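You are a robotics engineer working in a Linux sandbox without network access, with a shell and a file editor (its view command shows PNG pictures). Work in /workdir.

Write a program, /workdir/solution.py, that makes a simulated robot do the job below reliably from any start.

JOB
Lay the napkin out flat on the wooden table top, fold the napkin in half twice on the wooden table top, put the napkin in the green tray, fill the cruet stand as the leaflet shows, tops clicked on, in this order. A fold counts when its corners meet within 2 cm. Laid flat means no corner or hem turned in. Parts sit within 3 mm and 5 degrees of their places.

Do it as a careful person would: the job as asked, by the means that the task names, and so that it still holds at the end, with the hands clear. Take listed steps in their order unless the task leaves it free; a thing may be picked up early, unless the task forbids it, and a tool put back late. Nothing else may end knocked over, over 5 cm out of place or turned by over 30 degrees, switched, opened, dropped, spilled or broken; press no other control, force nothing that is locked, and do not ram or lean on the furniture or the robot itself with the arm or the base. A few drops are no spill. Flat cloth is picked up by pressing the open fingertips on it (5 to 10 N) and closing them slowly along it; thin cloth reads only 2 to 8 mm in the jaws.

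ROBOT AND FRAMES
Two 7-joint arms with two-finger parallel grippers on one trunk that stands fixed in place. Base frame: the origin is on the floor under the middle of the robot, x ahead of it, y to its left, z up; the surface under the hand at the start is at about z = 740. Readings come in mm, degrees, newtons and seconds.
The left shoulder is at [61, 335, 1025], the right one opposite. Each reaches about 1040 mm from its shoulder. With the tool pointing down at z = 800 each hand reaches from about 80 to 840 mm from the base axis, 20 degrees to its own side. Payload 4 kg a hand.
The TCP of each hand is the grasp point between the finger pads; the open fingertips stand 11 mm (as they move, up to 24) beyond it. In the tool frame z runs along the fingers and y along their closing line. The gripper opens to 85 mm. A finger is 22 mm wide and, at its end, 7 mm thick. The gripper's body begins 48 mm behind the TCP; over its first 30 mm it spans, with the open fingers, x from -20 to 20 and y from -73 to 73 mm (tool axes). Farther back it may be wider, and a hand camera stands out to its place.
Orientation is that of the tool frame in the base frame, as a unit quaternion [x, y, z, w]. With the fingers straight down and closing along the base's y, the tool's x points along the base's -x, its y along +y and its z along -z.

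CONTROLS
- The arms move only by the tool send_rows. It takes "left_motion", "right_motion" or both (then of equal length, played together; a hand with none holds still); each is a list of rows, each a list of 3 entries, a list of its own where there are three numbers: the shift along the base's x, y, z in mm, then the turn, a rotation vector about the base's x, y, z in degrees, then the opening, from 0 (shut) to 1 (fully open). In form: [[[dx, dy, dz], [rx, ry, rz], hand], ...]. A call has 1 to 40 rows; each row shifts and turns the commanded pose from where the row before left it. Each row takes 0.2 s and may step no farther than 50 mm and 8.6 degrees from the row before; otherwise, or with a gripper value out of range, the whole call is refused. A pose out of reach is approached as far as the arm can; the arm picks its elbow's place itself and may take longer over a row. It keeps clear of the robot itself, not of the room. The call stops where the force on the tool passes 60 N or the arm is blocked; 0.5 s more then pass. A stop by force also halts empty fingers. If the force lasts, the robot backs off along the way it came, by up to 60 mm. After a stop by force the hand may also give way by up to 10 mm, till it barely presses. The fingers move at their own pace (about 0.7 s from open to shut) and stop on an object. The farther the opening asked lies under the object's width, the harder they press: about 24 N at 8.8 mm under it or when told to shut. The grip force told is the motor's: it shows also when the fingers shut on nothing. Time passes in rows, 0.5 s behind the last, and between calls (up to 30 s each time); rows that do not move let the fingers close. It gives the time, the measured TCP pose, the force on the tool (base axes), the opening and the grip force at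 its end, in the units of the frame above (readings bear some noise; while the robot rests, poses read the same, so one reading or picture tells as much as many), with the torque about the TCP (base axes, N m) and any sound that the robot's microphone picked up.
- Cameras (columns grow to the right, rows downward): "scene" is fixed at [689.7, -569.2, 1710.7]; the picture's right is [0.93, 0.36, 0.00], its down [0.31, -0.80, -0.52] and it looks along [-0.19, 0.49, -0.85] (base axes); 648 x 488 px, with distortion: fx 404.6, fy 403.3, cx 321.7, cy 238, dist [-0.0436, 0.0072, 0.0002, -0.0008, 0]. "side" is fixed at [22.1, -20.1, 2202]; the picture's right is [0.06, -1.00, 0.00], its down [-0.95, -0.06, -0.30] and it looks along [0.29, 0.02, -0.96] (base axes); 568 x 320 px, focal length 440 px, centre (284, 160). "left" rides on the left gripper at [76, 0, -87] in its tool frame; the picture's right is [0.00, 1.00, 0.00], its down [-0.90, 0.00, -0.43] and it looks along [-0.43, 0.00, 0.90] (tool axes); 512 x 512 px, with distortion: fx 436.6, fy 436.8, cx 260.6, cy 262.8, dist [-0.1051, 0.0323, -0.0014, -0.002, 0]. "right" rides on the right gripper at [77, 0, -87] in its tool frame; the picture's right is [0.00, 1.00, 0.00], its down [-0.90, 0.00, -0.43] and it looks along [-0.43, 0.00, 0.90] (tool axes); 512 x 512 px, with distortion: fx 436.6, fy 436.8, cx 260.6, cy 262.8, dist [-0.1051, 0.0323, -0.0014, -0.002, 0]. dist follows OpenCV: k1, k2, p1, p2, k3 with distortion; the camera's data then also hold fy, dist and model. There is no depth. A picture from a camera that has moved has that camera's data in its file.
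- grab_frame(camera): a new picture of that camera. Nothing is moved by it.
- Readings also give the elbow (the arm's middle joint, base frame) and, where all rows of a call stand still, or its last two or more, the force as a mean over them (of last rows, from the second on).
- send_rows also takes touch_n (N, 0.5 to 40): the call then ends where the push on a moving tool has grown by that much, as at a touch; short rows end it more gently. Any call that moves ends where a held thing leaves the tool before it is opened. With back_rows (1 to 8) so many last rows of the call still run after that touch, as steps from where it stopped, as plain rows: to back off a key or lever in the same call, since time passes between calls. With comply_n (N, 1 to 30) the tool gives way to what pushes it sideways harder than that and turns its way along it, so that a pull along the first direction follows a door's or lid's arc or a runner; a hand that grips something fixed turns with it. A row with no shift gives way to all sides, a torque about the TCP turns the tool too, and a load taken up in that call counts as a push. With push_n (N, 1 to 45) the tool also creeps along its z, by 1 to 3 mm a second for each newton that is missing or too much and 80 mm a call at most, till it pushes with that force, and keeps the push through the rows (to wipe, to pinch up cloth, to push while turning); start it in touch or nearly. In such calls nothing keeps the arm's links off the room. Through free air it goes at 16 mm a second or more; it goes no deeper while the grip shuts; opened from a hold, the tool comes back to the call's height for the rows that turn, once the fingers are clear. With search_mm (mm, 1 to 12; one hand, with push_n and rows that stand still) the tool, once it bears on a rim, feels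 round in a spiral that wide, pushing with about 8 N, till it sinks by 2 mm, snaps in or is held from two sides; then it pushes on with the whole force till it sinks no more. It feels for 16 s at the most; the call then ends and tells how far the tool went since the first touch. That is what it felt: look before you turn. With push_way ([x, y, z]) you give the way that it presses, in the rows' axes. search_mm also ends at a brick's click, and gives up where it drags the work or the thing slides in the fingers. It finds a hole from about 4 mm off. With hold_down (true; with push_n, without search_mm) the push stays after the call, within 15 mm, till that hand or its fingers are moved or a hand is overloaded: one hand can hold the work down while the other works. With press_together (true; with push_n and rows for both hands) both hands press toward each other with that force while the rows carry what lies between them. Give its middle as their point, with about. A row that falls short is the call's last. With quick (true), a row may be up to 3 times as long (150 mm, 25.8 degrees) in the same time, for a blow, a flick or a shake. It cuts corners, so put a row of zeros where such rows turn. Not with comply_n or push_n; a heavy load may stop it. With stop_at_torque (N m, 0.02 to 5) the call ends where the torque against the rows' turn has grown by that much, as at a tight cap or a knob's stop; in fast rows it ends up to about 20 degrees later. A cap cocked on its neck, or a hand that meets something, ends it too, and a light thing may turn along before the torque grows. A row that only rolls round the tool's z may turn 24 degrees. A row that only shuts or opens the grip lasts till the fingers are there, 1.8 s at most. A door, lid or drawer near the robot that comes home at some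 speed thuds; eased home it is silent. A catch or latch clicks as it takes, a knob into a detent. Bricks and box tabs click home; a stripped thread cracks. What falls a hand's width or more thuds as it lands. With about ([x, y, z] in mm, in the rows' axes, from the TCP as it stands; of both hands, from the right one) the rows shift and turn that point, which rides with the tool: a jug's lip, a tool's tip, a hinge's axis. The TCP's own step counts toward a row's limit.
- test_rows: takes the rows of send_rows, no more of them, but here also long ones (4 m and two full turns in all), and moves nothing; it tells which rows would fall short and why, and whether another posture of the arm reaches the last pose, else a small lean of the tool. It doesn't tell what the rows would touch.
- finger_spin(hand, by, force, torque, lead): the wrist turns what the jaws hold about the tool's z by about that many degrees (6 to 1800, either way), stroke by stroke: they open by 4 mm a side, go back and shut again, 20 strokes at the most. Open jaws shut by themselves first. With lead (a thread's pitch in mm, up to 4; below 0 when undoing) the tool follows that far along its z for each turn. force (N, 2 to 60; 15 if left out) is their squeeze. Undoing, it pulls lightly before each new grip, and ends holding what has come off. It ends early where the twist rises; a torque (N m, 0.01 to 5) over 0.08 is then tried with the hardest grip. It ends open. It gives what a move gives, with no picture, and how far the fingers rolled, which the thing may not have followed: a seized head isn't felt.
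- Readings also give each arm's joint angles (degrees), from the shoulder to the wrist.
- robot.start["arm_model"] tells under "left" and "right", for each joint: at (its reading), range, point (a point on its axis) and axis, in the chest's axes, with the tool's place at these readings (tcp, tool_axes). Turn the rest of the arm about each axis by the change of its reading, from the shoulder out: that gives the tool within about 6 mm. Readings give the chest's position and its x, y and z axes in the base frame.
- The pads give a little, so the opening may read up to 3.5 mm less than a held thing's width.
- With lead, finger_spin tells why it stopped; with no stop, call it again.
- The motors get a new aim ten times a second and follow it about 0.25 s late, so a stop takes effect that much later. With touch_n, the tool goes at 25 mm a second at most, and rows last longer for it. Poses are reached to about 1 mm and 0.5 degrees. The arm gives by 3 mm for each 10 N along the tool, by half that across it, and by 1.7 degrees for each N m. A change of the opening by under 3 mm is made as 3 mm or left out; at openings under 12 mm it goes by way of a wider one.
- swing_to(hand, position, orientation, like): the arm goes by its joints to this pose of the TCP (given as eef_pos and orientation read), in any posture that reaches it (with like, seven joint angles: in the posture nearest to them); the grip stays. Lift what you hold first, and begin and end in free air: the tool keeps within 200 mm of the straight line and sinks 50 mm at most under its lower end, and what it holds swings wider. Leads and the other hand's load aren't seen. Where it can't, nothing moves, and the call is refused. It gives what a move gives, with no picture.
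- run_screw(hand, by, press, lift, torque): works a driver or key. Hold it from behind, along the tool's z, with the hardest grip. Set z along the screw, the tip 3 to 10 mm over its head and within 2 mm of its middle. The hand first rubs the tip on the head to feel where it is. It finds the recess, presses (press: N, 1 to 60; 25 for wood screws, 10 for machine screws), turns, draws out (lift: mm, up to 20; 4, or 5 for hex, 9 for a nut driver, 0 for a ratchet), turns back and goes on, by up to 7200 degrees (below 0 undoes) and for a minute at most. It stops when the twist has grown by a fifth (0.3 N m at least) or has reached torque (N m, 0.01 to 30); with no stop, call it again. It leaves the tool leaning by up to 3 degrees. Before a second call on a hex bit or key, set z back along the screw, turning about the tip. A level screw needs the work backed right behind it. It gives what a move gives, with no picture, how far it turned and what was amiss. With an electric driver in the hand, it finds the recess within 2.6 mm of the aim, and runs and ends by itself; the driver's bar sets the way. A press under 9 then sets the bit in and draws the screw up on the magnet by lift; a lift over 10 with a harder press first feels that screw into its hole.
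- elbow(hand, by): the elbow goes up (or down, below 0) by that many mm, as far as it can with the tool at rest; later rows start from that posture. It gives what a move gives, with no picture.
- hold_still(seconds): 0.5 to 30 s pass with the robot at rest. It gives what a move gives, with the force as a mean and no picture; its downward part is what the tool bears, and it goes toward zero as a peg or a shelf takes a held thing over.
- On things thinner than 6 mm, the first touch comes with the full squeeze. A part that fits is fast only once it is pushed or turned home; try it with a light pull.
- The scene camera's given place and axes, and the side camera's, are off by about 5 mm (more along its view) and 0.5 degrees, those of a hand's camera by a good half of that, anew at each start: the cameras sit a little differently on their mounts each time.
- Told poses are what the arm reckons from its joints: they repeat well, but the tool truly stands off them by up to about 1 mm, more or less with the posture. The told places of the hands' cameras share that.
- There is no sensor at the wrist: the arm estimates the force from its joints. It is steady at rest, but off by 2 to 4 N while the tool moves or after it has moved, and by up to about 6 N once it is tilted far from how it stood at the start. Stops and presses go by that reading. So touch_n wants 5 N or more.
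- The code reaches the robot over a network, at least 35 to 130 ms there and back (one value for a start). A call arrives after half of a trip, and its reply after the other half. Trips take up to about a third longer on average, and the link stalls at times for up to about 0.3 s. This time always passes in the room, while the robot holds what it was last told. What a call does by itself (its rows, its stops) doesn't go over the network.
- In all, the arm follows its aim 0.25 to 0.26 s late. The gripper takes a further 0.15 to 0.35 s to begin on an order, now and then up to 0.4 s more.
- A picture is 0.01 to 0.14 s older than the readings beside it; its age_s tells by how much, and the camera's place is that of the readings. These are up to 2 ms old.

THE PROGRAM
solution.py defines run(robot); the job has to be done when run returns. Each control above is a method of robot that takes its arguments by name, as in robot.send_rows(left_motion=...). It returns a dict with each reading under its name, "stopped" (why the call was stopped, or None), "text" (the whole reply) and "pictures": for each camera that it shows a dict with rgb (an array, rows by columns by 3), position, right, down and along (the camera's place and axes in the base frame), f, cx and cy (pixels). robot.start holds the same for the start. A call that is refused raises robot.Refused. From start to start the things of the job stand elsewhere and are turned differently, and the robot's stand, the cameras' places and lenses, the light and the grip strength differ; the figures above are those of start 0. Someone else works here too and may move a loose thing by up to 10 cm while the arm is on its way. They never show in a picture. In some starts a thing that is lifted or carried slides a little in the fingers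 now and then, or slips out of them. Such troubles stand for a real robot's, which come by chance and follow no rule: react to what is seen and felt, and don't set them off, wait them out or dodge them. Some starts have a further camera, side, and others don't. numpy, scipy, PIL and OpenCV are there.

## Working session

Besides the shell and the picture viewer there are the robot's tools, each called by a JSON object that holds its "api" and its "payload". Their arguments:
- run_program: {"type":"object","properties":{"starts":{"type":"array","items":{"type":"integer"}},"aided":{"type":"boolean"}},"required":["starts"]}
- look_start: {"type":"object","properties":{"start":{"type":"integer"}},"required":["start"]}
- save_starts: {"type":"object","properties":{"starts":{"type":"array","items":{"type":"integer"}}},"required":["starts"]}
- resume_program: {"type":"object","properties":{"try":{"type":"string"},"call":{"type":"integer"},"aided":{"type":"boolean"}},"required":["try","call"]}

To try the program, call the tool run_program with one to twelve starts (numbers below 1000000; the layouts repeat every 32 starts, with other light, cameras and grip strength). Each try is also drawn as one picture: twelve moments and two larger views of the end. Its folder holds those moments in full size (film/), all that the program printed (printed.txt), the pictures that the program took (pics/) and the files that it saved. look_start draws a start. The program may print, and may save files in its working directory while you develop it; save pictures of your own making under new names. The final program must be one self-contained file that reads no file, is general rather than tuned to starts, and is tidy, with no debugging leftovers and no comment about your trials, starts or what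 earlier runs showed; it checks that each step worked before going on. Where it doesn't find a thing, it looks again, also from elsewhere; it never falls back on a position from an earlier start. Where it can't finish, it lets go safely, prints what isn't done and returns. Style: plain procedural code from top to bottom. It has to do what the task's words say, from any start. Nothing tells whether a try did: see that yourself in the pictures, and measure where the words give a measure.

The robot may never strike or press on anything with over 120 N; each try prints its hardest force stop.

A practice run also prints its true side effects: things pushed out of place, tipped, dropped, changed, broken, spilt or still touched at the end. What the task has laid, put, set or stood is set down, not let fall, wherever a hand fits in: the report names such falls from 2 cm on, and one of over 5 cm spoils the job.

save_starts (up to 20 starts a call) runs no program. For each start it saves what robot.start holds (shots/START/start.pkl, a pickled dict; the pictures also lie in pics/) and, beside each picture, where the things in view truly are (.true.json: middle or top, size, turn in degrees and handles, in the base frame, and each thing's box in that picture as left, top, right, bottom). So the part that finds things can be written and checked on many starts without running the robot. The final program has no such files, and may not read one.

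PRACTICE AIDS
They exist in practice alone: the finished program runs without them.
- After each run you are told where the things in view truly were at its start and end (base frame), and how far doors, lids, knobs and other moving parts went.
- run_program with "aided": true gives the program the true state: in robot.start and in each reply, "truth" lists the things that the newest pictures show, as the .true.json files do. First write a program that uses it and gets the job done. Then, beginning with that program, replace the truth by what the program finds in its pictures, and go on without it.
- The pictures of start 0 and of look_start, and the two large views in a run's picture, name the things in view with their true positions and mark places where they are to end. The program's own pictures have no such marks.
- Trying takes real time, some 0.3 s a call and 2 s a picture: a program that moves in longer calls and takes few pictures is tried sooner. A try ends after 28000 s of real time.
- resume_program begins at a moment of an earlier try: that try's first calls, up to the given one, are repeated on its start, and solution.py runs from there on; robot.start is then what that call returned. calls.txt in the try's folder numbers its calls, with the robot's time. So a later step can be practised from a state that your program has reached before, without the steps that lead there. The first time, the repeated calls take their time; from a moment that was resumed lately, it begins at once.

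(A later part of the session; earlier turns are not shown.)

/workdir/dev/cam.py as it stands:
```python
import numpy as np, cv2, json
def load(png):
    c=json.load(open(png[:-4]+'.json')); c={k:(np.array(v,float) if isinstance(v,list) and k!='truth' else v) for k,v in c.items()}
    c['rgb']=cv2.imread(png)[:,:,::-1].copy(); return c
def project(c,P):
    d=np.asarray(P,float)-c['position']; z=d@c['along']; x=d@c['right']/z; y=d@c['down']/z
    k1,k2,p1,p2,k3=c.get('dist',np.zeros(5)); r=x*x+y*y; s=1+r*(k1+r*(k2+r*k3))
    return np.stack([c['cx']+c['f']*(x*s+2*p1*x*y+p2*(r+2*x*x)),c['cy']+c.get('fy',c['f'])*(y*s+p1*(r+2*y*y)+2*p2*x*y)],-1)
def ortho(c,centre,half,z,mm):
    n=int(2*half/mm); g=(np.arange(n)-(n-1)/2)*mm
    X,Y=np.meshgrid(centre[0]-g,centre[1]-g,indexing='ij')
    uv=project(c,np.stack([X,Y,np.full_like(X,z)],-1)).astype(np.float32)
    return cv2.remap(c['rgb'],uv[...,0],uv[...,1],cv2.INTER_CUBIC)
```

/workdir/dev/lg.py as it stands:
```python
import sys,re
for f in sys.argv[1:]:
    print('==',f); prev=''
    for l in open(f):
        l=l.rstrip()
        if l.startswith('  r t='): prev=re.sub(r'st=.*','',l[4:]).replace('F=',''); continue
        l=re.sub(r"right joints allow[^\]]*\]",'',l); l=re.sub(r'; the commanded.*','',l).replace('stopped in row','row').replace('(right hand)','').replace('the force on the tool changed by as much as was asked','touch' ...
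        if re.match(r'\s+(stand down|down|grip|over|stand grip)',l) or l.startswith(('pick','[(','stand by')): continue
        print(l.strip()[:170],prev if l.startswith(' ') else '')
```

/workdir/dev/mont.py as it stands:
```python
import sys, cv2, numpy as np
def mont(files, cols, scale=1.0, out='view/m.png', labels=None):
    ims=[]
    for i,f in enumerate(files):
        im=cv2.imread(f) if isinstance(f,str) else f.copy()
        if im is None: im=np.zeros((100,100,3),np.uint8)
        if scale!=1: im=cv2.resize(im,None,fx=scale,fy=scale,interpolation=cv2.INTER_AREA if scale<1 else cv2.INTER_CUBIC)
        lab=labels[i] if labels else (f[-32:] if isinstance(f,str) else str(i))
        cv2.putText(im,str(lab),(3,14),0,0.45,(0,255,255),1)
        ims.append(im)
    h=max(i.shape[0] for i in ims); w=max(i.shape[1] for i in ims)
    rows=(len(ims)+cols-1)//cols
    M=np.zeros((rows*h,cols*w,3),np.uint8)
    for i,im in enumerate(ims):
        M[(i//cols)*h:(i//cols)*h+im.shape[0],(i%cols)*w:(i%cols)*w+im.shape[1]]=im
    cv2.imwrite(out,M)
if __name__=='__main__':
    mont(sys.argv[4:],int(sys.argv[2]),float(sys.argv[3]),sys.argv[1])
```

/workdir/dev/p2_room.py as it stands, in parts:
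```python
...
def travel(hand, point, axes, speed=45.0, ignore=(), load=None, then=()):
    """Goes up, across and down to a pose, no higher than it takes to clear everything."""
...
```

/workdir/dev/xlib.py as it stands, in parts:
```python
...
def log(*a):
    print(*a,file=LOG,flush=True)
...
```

View /workdir/view/a.png

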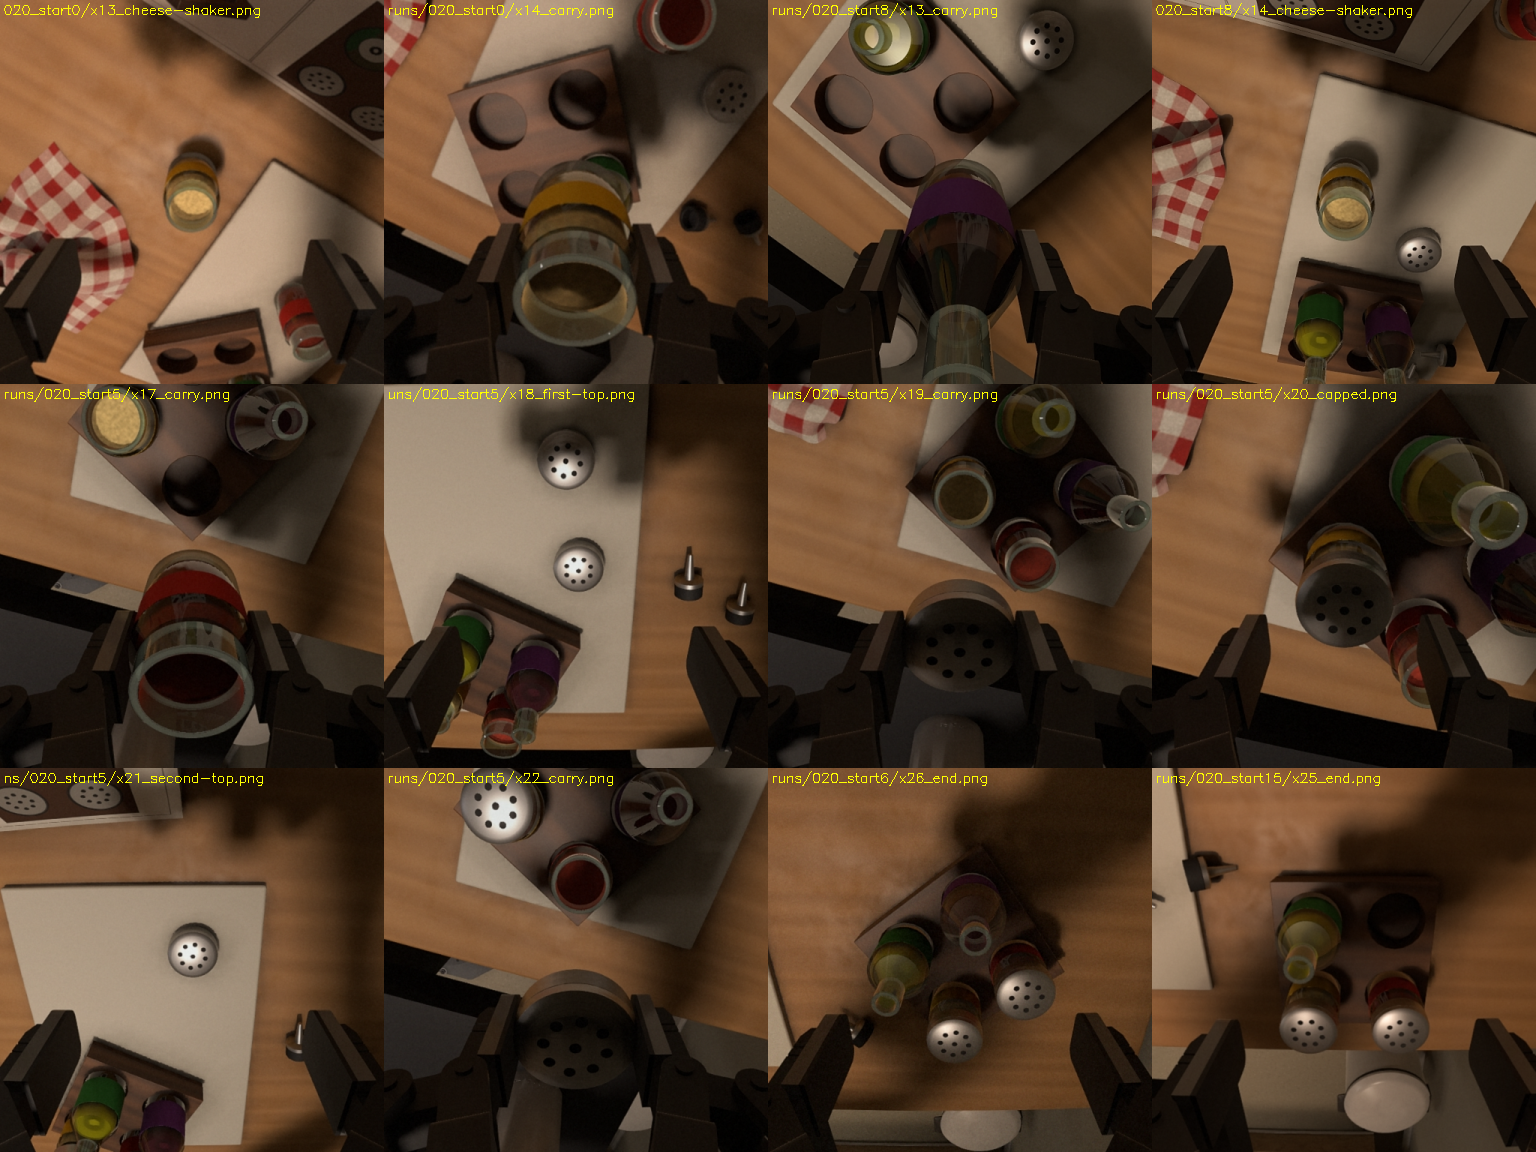

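```bash
cd /workdir
cat > dev/moves.py <<'E'
import sys,glob,json,numpy as np
for R in sys.argv[1:]:
    last={}; out=[]
    for f in sorted(glob.glob(R+'/x*.json')):
        j=json.load(open(f))
        for t in j['truth'] or []:
            n=t['name']
            if 'centre' not in t or n in('pourer','shaker top'): continue
            c=np.array(t['centre'])
            if n in last and np.linalg.norm(c-last[n])>8 and n in ('napkin','cruet leaflet','green tray','white serving board') : out.append(f"{f.split('/')[-1][:-5]}:{n}{(c-last[n]).astype(int).tolist()}")
            last[n]=c
    print(R,*out)
E
python3 dev/moves.py runs/020*; python3 - <<'E'
import json,glob
for f in sorted(glob.glob('/workdir/runs/020_start0/x*.json'))[14:17]:
    j=json.load(open(f)); print(f[-22:],[round(v) for v in j['tcp']],[(t['name'][:5],t['centre'],t['tilt']) for t in j['truth'] if t['name'] in('chili shaker','cheese shaker','oil cruet')])
E
ls runs/020_start16/x*png | tr '\n' ' ' | sed 's/runs.020_start16.//g'; python3 dev/mont.py view/a.png 4 0.8 runs/020_start16/x0{6,7,8}*.png runs/020_start16/x1[0-4]*.png
```

```text
runs/020_start0 x16_carry:napkin[-1, 28, -2]
runs/020_start1
runs/020_start15
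runs/020_start16 x09_stand2:napkin[-26, -60, -5] x13_cheese-shaker:cruet leaflet[-13, 39, 0]
runs/020_start17
runs/020_start20
runs/020_start26
runs/020_start4
runs/020_start5
runs/020_start6
runs/020_start8
runs/020_start9
/x15_chili-shaker.json [567, -275, 936] [('oil c', [397.0, -297.0, 807.0], 0), ('chees', [446.0, -249.0, 789.0], 0), ('chili', [527.0, -275.0, 784.0], 0)]
_start0/x16_carry.json [392, -212, 942] [('oil c', [397.0, -297.0, 807.0], 0), ('chees', [446.0, -249.0, 789.0], 0), ('chili', [384.0, -18.0, 763.0], 90)]
rt0/x17_first-top.json [550, -357, 935] [('oil c', [397.0, -297.0, 807.0], 0), ('chees', [446.0, -249.0, 789.0], 0), ('chili', [382.0, -18.0, 763.0], 90)]
x01_overL.png x02_overR.png x03_mid.png x04_tray.png x05_mid.png x06_napkin.png x07_stand.png x08_standup.png x09_stand2.png x10_oil-cruet.png x11_carry.png x12_vinegar-cruet.png x13_cheese-shaker.png x14_carry.png x15_chili-shaker.png x16_first-top.png x17_carry.png x18_capped.png x19_second-top.png x20_first-pourer.png x21_second-pourer.png x22_end.png 
```

View /workdir/view/a.png

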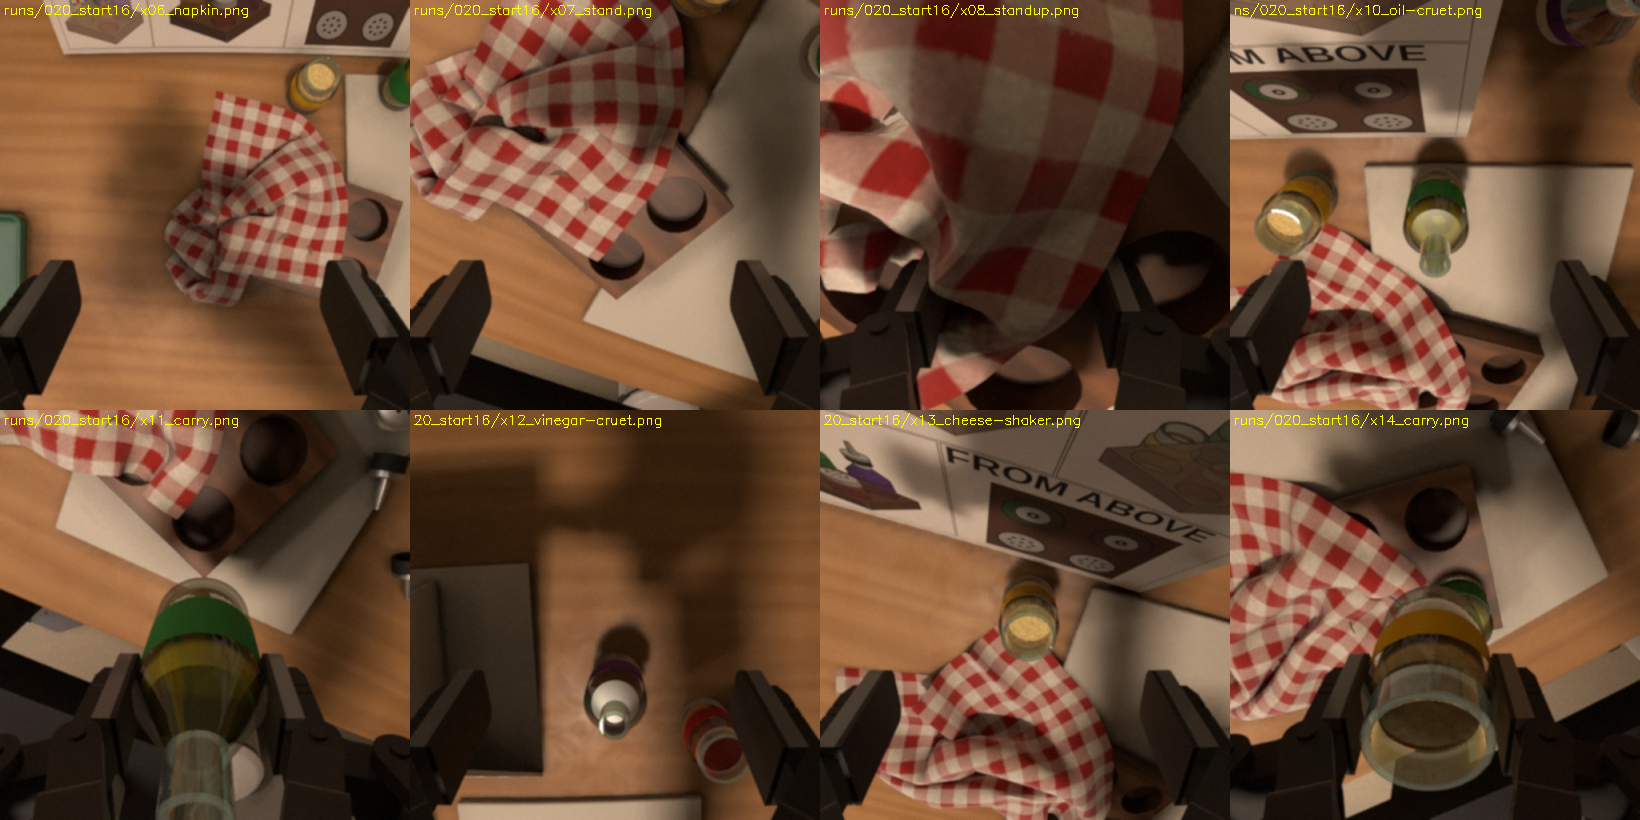

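```bash
cd /workdir
cat > dev/data.py <<'E'
import glob,json,numpy as np,cv2
from cam import load
def pics(run,tag=''):
    out=[]
    for f in sorted(glob.glob(f'/workdir/runs/{run}/x*{tag}*.png')):
        c=load(f); c['file']=f; out.append(c)
    return out
RUNS=sorted({p.split('/')[-1] for p in glob.glob('/workdir/runs/020_*')})
def thing(c,name): return [t for t in c['truth'] or [] if t['name']==name]
E
cd dev; python3 - <<'E'
from data import *
from cam import project
import collections
S=collections.defaultdict(list)
for R in RUNS:
    P=pics(R); 
    def lc(c): 
        I=np.log(cv2.GaussianBlur(c['rgb'].astype(np.float32),(0,0),0.8)+4); return np.dstack([I[...,0]-I[...,1],I[...,1]-I[...,2],I[...,1]])
    L=lc(P[1]); w=np.median(L[100:330,150:450].reshape(-1,3),0); Lw=lc(P[0]); 
    print(R,w.round(2),end=' ')
    for c in P:
        if 'over' in c['file'] and 'R' not in c['file'][-6:] or 'tray' in c['file']: continue
        L=lc(c)
        def samp(k,pts):
            uv=project(c,np.array(pts)).round().astype(int)
            for u,v in uv:
                if 0<=u<512 and 0<=v<300: S[k].append(L[v,u]-[w[0],w[1],0])
        for t in c['truth']:
            n=t['name']
            if n.endswith(('cruet','shaker')) and t['tilt']==0 and not any(x in c['file'] for x in('carry','capped','end')):
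                f=np.array(t['centre'])-[0,0,t['size'][2]/2]; d=c['position']-f; d[2]=0
                if np.linalg.norm(d)>90:
                    d/=np.linalg.norm(d); samp(n,[f+d*22.5+[0,0,z] for z in ((38,44,50) if 'cruet' in n else (26,30,34))])
            if n=='cruet stand' and ('mid' in c['file'] or 'stand' in c['file']): samp(n,[np.array(t['centre'])+[x,y,13] for x in(-8,8) for y in(-8,8)])
            if n=='white serving board' and ('mid' in c['file']): samp(n,[np.array(t['centre'])+[x,y,4] for x in(-100,0,100) for y in(-90,-30,30)]); samp('wood',[np.array(t['centre'])+[x,y,-4] for x in(-100,0,100,200) for y in(-300,-350,-400)])
            if n=='shaker top': samp(n,[np.array(t['centre'])+[x,y,6] for x,y in((17,0),(-17,0),(0,17),(0,-17))])
    c=P[3]; L=lc(c); w2=np.median(L[30:150].reshape(-1,3),0); print(w2.round(2))
    t=thing(c,'green tray')[0]; w=w2; samp('tray',[np.array(t['centre'])+[x,y,-5] for x in(-60,0,60) for y in(-60,0,60)])
for k,v in S.items():
    v=np.array(v); print(k,len(v),*[np.percentile(v[:,i],[5,25,50,75,95]).round(2) for i in range(3)])
E
```

```text
020_start0 [0.42 0.5  4.41] [0.38 0.49 4.61]
020_start1 [0.45 0.55 4.2 ] [0.4  0.51 4.56]
020_start15 [0.43 0.52 4.46] [0.41 0.56 4.6 ]
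020_start16 [0.41 0.5  4.49] [0.37 0.51 4.62]
020_start17 [0.38 0.45 4.38] [0.39 0.48 4.52]
020_start20 [0.38 0.55 4.48] [0.36 0.54 4.84]
020_start26 [0.4  0.49 4.25] [0.38 0.48 4.34]
020_start4 [0.39 0.55 4.34] [0.37 0.52 4.59]
020_start5 [0.38 0.48 4.29] [0.36 0.47 4.7 ]
020_start6 [0.4  0.53 4.34] [0.43 0.54 4.58]
020_start8 [0.39 0.5  4.38] [0.41 0.54 4.68]
020_start9 [0.27 0.39 4.37] [0.4  0.5  4.61]
oil cruet 125 [-1.08 -1.03 -0.95 -0.83 -0.35] [0.03 0.4  0.48 0.62 0.79] [3.38 3.59 3.86 4.07 4.25]
cheese shaker 158 [-0.2  -0.08  0.    0.04  0.11] [-0.17  0.09  0.74  1.45  1.67] [3.74 3.92 4.1  4.29 4.45]
chili shaker 121 [-0.09  0.18  0.69  1.16  1.45] [-0.31 -0.21 -0.05  0.07  0.26] [2.15 2.73 3.34 3.67 4.08]
shaker top 537 [-0.33 -0.28 -0.25 -0.22 -0.13] [-0.44 -0.39 -0.35 -0.28 -0.16] [3.53 4.06 4.41 4.84 5.42]
white serving board 138 [-0.27 -0.26 -0.26 -0.25 -0.21] [-0.34 -0.33 -0.32 -0.31 -0.28] [4.23 4.79 4.97 5.03 5.12]
wood 108 [-0.01  0.01  0.03  0.05  0.08] [-0.03  0.03  0.12  0.18  0.34] [3.29 3.59 3.8  4.13 4.39]
cruet stand 84 [-0.1  -0.08 -0.05 -0.01  0.2 ] [-0.3  -0.26 -0.23 -0.18  0.13] [2.79 3.66 4.2  4.33 4.67]
tray 42 [-0.54 -0.53 -0.5  -0.48 -0.44] [-0.34 -0.33 -0.32 -0.3  -0.29] [4.61 4.73 4.8  4.87 4.95]
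vinegar cruet 122 [0.09 0.33 0.42 0.5  0.71] [-1.21 -1.14 -1.07 -0.98 -0.44] [2.24 2.76 3.16 3.35 3.57]
```

```bash
cd /workdir; ls dev runs | head -150
```

```text
dev:
base0.py
build.sh
cam.py
data.py
layout.py
lg.py
mont.py
moves.py
p0_core.py
p2_room.py
truth.py
x1.py
x2.py
x3.py
xcloth.py
xlib.py

runs:
003_start0
004_start0
005_start0
006_start1
006_start13
006_start4
006_start6
007_start2
008_start2
009_start2
010_start2
011_start2
012_start2
013_start2
014_start2
015_start2
016_start2
017_start2
018_start2
019_start2
020_start0
020_start1
020_start15
020_start16
020_start17
020_start20
020_start26
020_start4
020_start5
020_start6
020_start8
020_start9
```

```bash
cd /workdir; cat dev/p0_core.py dev/p2_room.py
```

```text
import cv2
import numpy as np
from scipy import ndimage, optimize
from scipy.spatial.transform import Rotation

# All lengths are in mm and all angles in degrees, in the base frame.
HANDS = ("left", "right")
SHOULDER = {"left": np.array([61.0, 335.0, 1025.0]), "right": np.array([61.0, -335.0, 1025.0])}
UP = np.array([0.0, 0.0, 1.0])
FULL_OPENING = 85.0
CAMERA_IN_TOOL = np.array([76.5, 0.0, -87.0])
CAMERA_PITCH = 25.4
TOOL_LENGTH = 310.0
ARM_REACH = 715.0

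# What the program knows: the robot, its last reply, the grips asked for and all that was seen.
state = {}


class Unfinished(Exception):
    """A step of the job could not be done."""


# ---------------------------------------------------------------- geometry

def unit(vector):
    vector = np.asarray(vector, float)
    return vector / max(np.linalg.norm(vector), 1e-9)


def heading(vector):
    return np.degrees(np.arctan2(vector[1], vector[0]))


def direction(angle):
    return np.array([np.cos(np.radians(angle)), np.sin(np.radians(angle))])


def wrap(angle, period=360.0):
    return (angle + period / 2) % period - period / 2


def at_height(xy, z):
    return np.array([xy[0], xy[1], z], float)


def distance(a, b):
    return float(np.linalg.norm(np.asarray(a)[:2] - np.asarray(b)[:2]))


def turn(rotation_vector):
    return Rotation.from_rotvec(rotation_vector, degrees=True).as_matrix()


def turn_between(first, second):
    return Rotation.from_matrix(second @ first.T).as_rotvec(degrees=True)


def tool_axes(yaw, lean=(0.0, 0.0)):
    """Fingers down with the camera on the side `yaw`, then tipped so that they point along `lean`."""
    return turn([lean[1], -lean[0], 0.0]) @ turn([0.0, 0.0, yaw]) @ np.diag([1.0, -1.0, -1.0])


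def yaw_and_lean(axes):
    lean = unit(axes[:2, 2]) * np.degrees(np.arccos(np.clip(-axes[2, 2], -1, 1)))
    return heading(turn([-lean[1], lean[0], 0.0]) @ axes[:, 0]), lean


def bearing(hand, point):
    """The yaw at which the wrist is in the middle of its range."""
    return heading(np.asarray(point)[:2] - SHOULDER[hand][:2])


def lean_to_reach(hand, point):
    """The least outward lean of the fingers that brings a point into reach."""
    outward = direction(bearing(hand, point))
    for angle in range(0, 60, 2):
        wrist = point - TOOL_LENGTH * tool_axes(0.0, outward * angle)[:, 2]
        if np.linalg.norm(wrist - SHOULDER[hand]) < ARM_REACH:
            break
    return outward * angle


# ---------------------------------------------------------------- motion

def reading(hand, name):
    return np.array(state["reply"][f"{hand}_{name}"], float)


def position(hand):
    return reading(hand, "eef_pos")


def orientation(hand):
    return Rotation.from_quat(reading(hand, "orientation")).as_matrix()


def opening(hand):
    return float(reading(hand, "opening"))


def wound_yaw(hand):
    """The hand's yaw, with the full turn that its last joint stands in."""
    model = state["robot"].start["arm_model"][hand]
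    sense = -np.sign(np.dot(model["axis"][6], model["tool_axes"][2]))
    rough = sense * reading(hand, "joint angles")[6] + bearing(hand, position(hand))
    return rough + wrap(yaw_and_lean(orientation(hand))[0] - rough)


def route(stops, speed=45.0):
    """Poses along straight lines through stops {hand: (point, axes)}, never through the wrist's end stop."""
    here = {hand: np.r_[position(hand), wound_yaw(hand), yaw_and_lean(orientation(hand))[1]] for hand in stops[0]}
    paths = {hand: [] for hand in here}
    turn_rate = min(8.0, speed / 3 + 1)
    for stop in stops:
        steps = {}
        for hand, (point, axes) in stop.items():
            yaw, lean = yaw_and_lean(axes)
            yaw = bearing(hand, point) + wrap(yaw - bearing(hand, point))
            steps[hand] = np.r_[point, yaw, lean] - here[hand]
        count = int(max(max(np.linalg.norm(step[:3]) / speed, np.linalg.norm(step[3:]) / turn_rate)
                        for step in steps.values())) + 1
        for hand, step in steps.items():
            values = here[hand] + np.outer(np.arange(1, count + 1) / count, step)
            paths[hand] += [(value[:3], tool_axes(value[3], value[4:])) for value in values]
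            here[hand] = values[-1]
    return paths


def path_to(goals, speed=45.0):
    return route([goals], speed)


def rows_along(paths):
    motions = {}
    for hand, path in paths.items():
        poses = [(position(hand), orientation(hand))] + list(path)
        motions[f"{hand}_motion"] = [
            [(b[0] - a[0]).tolist(), turn_between(a[1], b[1]).tolist(), state["grip"][hand] / FULL_OPENING]
            for a, b in zip(poses, poses[1:])]
    return motions


def send(motions, **options):
    """Plays rows of any number; returns why they were stopped, or None."""
    for first in range(0, len(next(iter(motions.values()))), 40):
        part = {name: rows[first:first + 40] for name, rows in motions.items()}
        state["reply"] = state["robot"].send_rows(**part, **options)
        if state["reply"]["stopped"]:
            break
    return state["reply"]["stopped"]


def follow(paths, **options):
    return send(rows_along(paths), **options)


def move(hand, point, axes=None, speed=45.0, **options):
    axes = orientation(hand) if axes is None else axes
    return follow(path_to({hand: (np.asarray(point, float), axes)}, speed), **options)


def shift(hands, step, speed=45.0, **options):
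    return follow(path_to({hand: (position(hand) + step, orientation(hand)) for hand in hands}, speed), **options)


def in_reach(paths):
    sparse = {hand: path[::-(len(path) // 40 + 1)][::-1] for hand, path in paths.items()}
    motions = rows_along(sparse)
    return "fall short" not in state["robot"].test_rows(**motions)["text"]


def set_grip(hands, widths, **options):
    """Takes the fingers through the given openings while the hands stand still."""
    still = [0.0, 0.0, 0.0]
    rows = [[still, still, float(width) / FULL_OPENING] for width in widths]
    state["grip"].update({hand: float(widths[-1]) for hand in hands})
    return send({f"{hand}_motion": rows for hand in hands}, **options)


def fingertip_reach(width):
    """How far the fingertips stand beyond the TCP at an opening."""
    return float(np.interp(width, [0, 20, 35, 50, 65, 75, 85], [24.4, 24.2, 23.3, 21.5, 18.5, 15.4, 11.0]))


# ---------------------------------------------------------------- cameras

def project(picture, points):
    """Pixel places of points."""
    offset = np.asarray(points, float) - picture["position"]
    depth = np.maximum(offset @ picture["along"], 1.0)
    x = np.clip(offset @ picture["right"] / depth, -1.2, 1.2)
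    y = np.clip(offset @ picture["down"] / depth, -1.2, 1.2)
    k1, k2, p1, p2, k3 = picture.get("dist", np.zeros(5))
    r = x * x + y * y
    scale = 1 + r * (k1 + r * (k2 + r * k3))
    return np.stack([picture["cx"] + picture["f"] * (x * scale + 2 * p1 * x * y + p2 * (r + 2 * x * x)),
                     picture["cy"] + picture.get("fy", picture["f"]) * (y * scale + p1 * (r + 2 * y * y) + 2 * p2 * x * y)], -1)


def sight_lines(picture, pixels):
    """Unit vectors from the camera through pixels."""
    matrix = np.array([[picture["f"], 0, picture["cx"]], [0, picture.get("fy", picture["f"]), picture["cy"]], [0, 0, 1]])
    flat = cv2.undistortPoints(np.asarray(pixels, float).reshape(-1, 1, 2), matrix,
                               np.asarray(picture.get("dist", np.zeros(5)), float)).reshape(-1, 2)
    lines = np.outer(flat[:, 0], picture["right"]) + np.outer(flat[:, 1], picture["down"]) + picture["along"]
    return lines / np.linalg.norm(lines, axis=1, keepdims=True)


def on_level(picture, pixels, z):
    """Where the sight lines through pixels meet the level z."""
    lines = sight_lines(picture, pixels)
    return picture["position"] + lines * ((z - picture["position"][2]) / lines[:, 2:])


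def looking_down(camera_point, yaw=0.0, lean=(0.0, 0.0)):
    """The hand's pose that puts its camera at a point, looking down but for `lean`."""
    axes = turn([lean[1], -lean[0], 0.0]) @ tool_axes(yaw, direction(yaw) * CAMERA_PITCH)
    return camera_point - axes @ CAMERA_IN_TOOL, axes
# ---------------------------------------------------------------- keeping clear

TABLE = 740.0
BOARD = np.array([340.0, 230.0, 8.0])
STAND = np.array([132.0, 132.0, 26.0])
TRAY = np.array([220.0, 220.0, 22.0])
LEAFLET_WIDTH, LEAFLET_HEIGHT, LEAFLET_DEPTH, LEAFLET_LEAN = 420.0, 265.0, 193.0, 34.0
WELL_SPACING, WELL_RADIUS, WELL_DEPTH = 68.0, 23.25, 20.0

# Each kind of part as cylinders (radius, from, to) along its axis, and where the fingertips take it.
SHAPES = {"cruet": [(22.5, 0, 78), (10.0, 78, 108)], "shaker": [(22.5, 0, 72)],
          "pourer": [(13.0, 0, 16), (4.5, 16, 40)], "top": [(22.5, 0, 16)]}
TIP_HEIGHT = {"cruet": 48.0, "shaker": 36.0, "pourer": 2.5, "top": 2.5}
KINDS = {"oil cruet": "cruet", "vinegar cruet": "cruet", "cheese shaker": "shaker", "chili shaker": "shaker",
         "first pourer": "pourer", "second pourer": "pourer", "first top": "top", "second top": "top"}


def radius_of(name):
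    return SHAPES[KINDS[name]][0][0]


def height_of(name):
    return SHAPES[KINDS[name]][-1][2]


def local(thing, points):
    """Points in the level frame of a thing with a foot and a yaw."""
    return (np.asarray(points, float) - thing["foot"]) @ turn([0.0, 0.0, thing["yaw"]])


def box_distance(offsets, half_sizes):
    excess = np.abs(offsets) - half_sizes
    return np.linalg.norm(np.maximum(excess, 0), axis=-1) + np.minimum(excess.max(-1), 0)


def board_distance(xy):
    """How far points lie outside the serving board; below zero on it."""
    points = np.concatenate([xy, np.zeros_like(xy[..., :1])], -1)
    return box_distance(local(state["board"], points)[..., :2], BOARD[:2] / 2)


def floor_at(xy):
    return TABLE + BOARD[2] * (board_distance(np.asarray(xy, float)[..., :2]) < 0)


def room_at(points, ignore=()):
    """The distance from each point to the nearest thing that stands on the table."""
    leaflet = local(state["leaflet"], points)
    face = leaflet @ [-np.cos(np.radians(LEAFLET_LEAN)), 0.0, np.sin(np.radians(LEAFLET_LEAN))]
    block = box_distance(leaflet - [LEAFLET_DEPTH / 2, 0, 0], [LEAFLET_DEPTH / 2, LEAFLET_WIDTH / 2, LEAFLET_HEIGHT])
    room = np.maximum(face, block)
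    for name, size in (("tray", TRAY), ("stand", STAND)):
        if name in state and name not in ignore:
            room = np.minimum(room, box_distance(local(state[name], points), size * [0.5, 0.5, 1.0]))
    for name, kind in KINDS.items():
        if name in state and name not in ignore:
            offsets = points - state[name]["foot"]
            along = offsets @ state[name]["axis"]
            across = np.linalg.norm(offsets - along[..., None] * state[name]["axis"], axis=-1)
            for radius, low, high in SHAPES[kind]:
                inside = np.stack([across, along - (low + high) / 2], -1)
                room = np.minimum(room, box_distance(inside, [radius, (high - low) / 2]))
    return room


def hand_balls(width):
    """Balls (x, y, z, radius) in the tool frame that cover the hand at an opening."""
    tip, half = fingertip_reach(width), width / 2
    finger = [(6, 3.5, 5, 5), (6, 3.5, 17, 5), (6, 5, 29, 6), (7, 12, 45, 11), (7, 18, 62, 13)]
    balls = [(a * x, b * (half + y), tip - back, radius) for x, y, back, radius in finger for a in (1, -1) for b in (1, -1)]
    balls += [(0, y, -68, 21) for y in (-40, 0, 40)]
    balls += [(0, 0, z, 45) for z in (-115, -150, -190, -230, -270, -310)]
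    return np.array(balls + [(80, 0, -100, 32), (45, 0, -195, 45)], float)


def hand_room(poses, width, ignore=(), load=None):
    """The least room that the hand, and balls that it carries, have at any of the poses."""
    balls = hand_balls(width) if load is None else np.vstack([hand_balls(width), load])
    points = np.array([point + balls[:, :3] @ axes.T for point, axes in poses])
    return float((room_at(points, ignore) - balls[:, 3]).min())


def comfortable(hand, point, axes):
    """Whether a pose lies well within the arm's range."""
    wrist = point - TOOL_LENGTH * axes[:, 2] - SHOULDER[hand]
    swing = abs(wrap(yaw_and_lean(axes)[0] - bearing(hand, point)))
    return 290 < np.linalg.norm(wrist) < ARM_REACH and np.linalg.norm(wrist[:2]) > 150 and swing <= 135


def travel(hand, point, axes, speed=45.0, ignore=(), load=None, then=()):
    """Goes up, across and down to a pose, no higher than it takes to clear everything."""
    start, start_axes = position(hand), orientation(hand)
    for level in np.arange(min(start[2], point[2]), 1150.0, 15.0):
        above = (at_height(start, max(level, start[2])), start_axes), (at_height(point, max(level, point[2])), axes)
        stops = [pose for pose, low in zip(above, (start, point)) if pose[0][2] > low[2] + 1 or low is point]
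        crossing = route([{hand: pose} for pose in above], 25.0)[hand][len(path_to({hand: above[0]}, 25.0)[hand]):]
        if hand_room(crossing, state["grip"][hand], ignore, load) > 12:
            break
    if stops[-1][0][2] > point[2]:
        stops.append((point, axes))
    return follow(route([{hand: pose} for pose in stops + list(then)], speed))


def free_spot(near, radius, ignore=(), keep_out=None):
    """The level place nearest to a point that has room for a thing and for the hand that takes it again."""
    board = state["board"]["foot"]
    grid = np.stack(np.meshgrid(board[0] + np.arange(-200, 300, 8.0), board[1] + np.arange(-460, 460, 8.0)), -1).reshape(-1, 2)
    grid = grid[(np.abs(board_distance(grid)) > radius + 4) & (grid[:, 0] > board[0] - 215 + radius)
                & (grid[:, 1] > board[1] - 470 + radius)]
    reach = np.linalg.norm(grid - SHOULDER["right"][:2], axis=1)
    grid = grid[(reach > 240) & (reach < 620)]
    if keep_out is not None:
        grid = grid[keep_out(grid) > radius]
    points = np.c_[grid, floor_at(grid) + 8]
    crowding = np.maximum(radius + 45 - room_at(points, ignore), 0)
    best = points[np.argmin(np.linalg.norm(grid - near[:2], axis=1) + crowding ** 2 / 3)]
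    return best - 8 * UP
```

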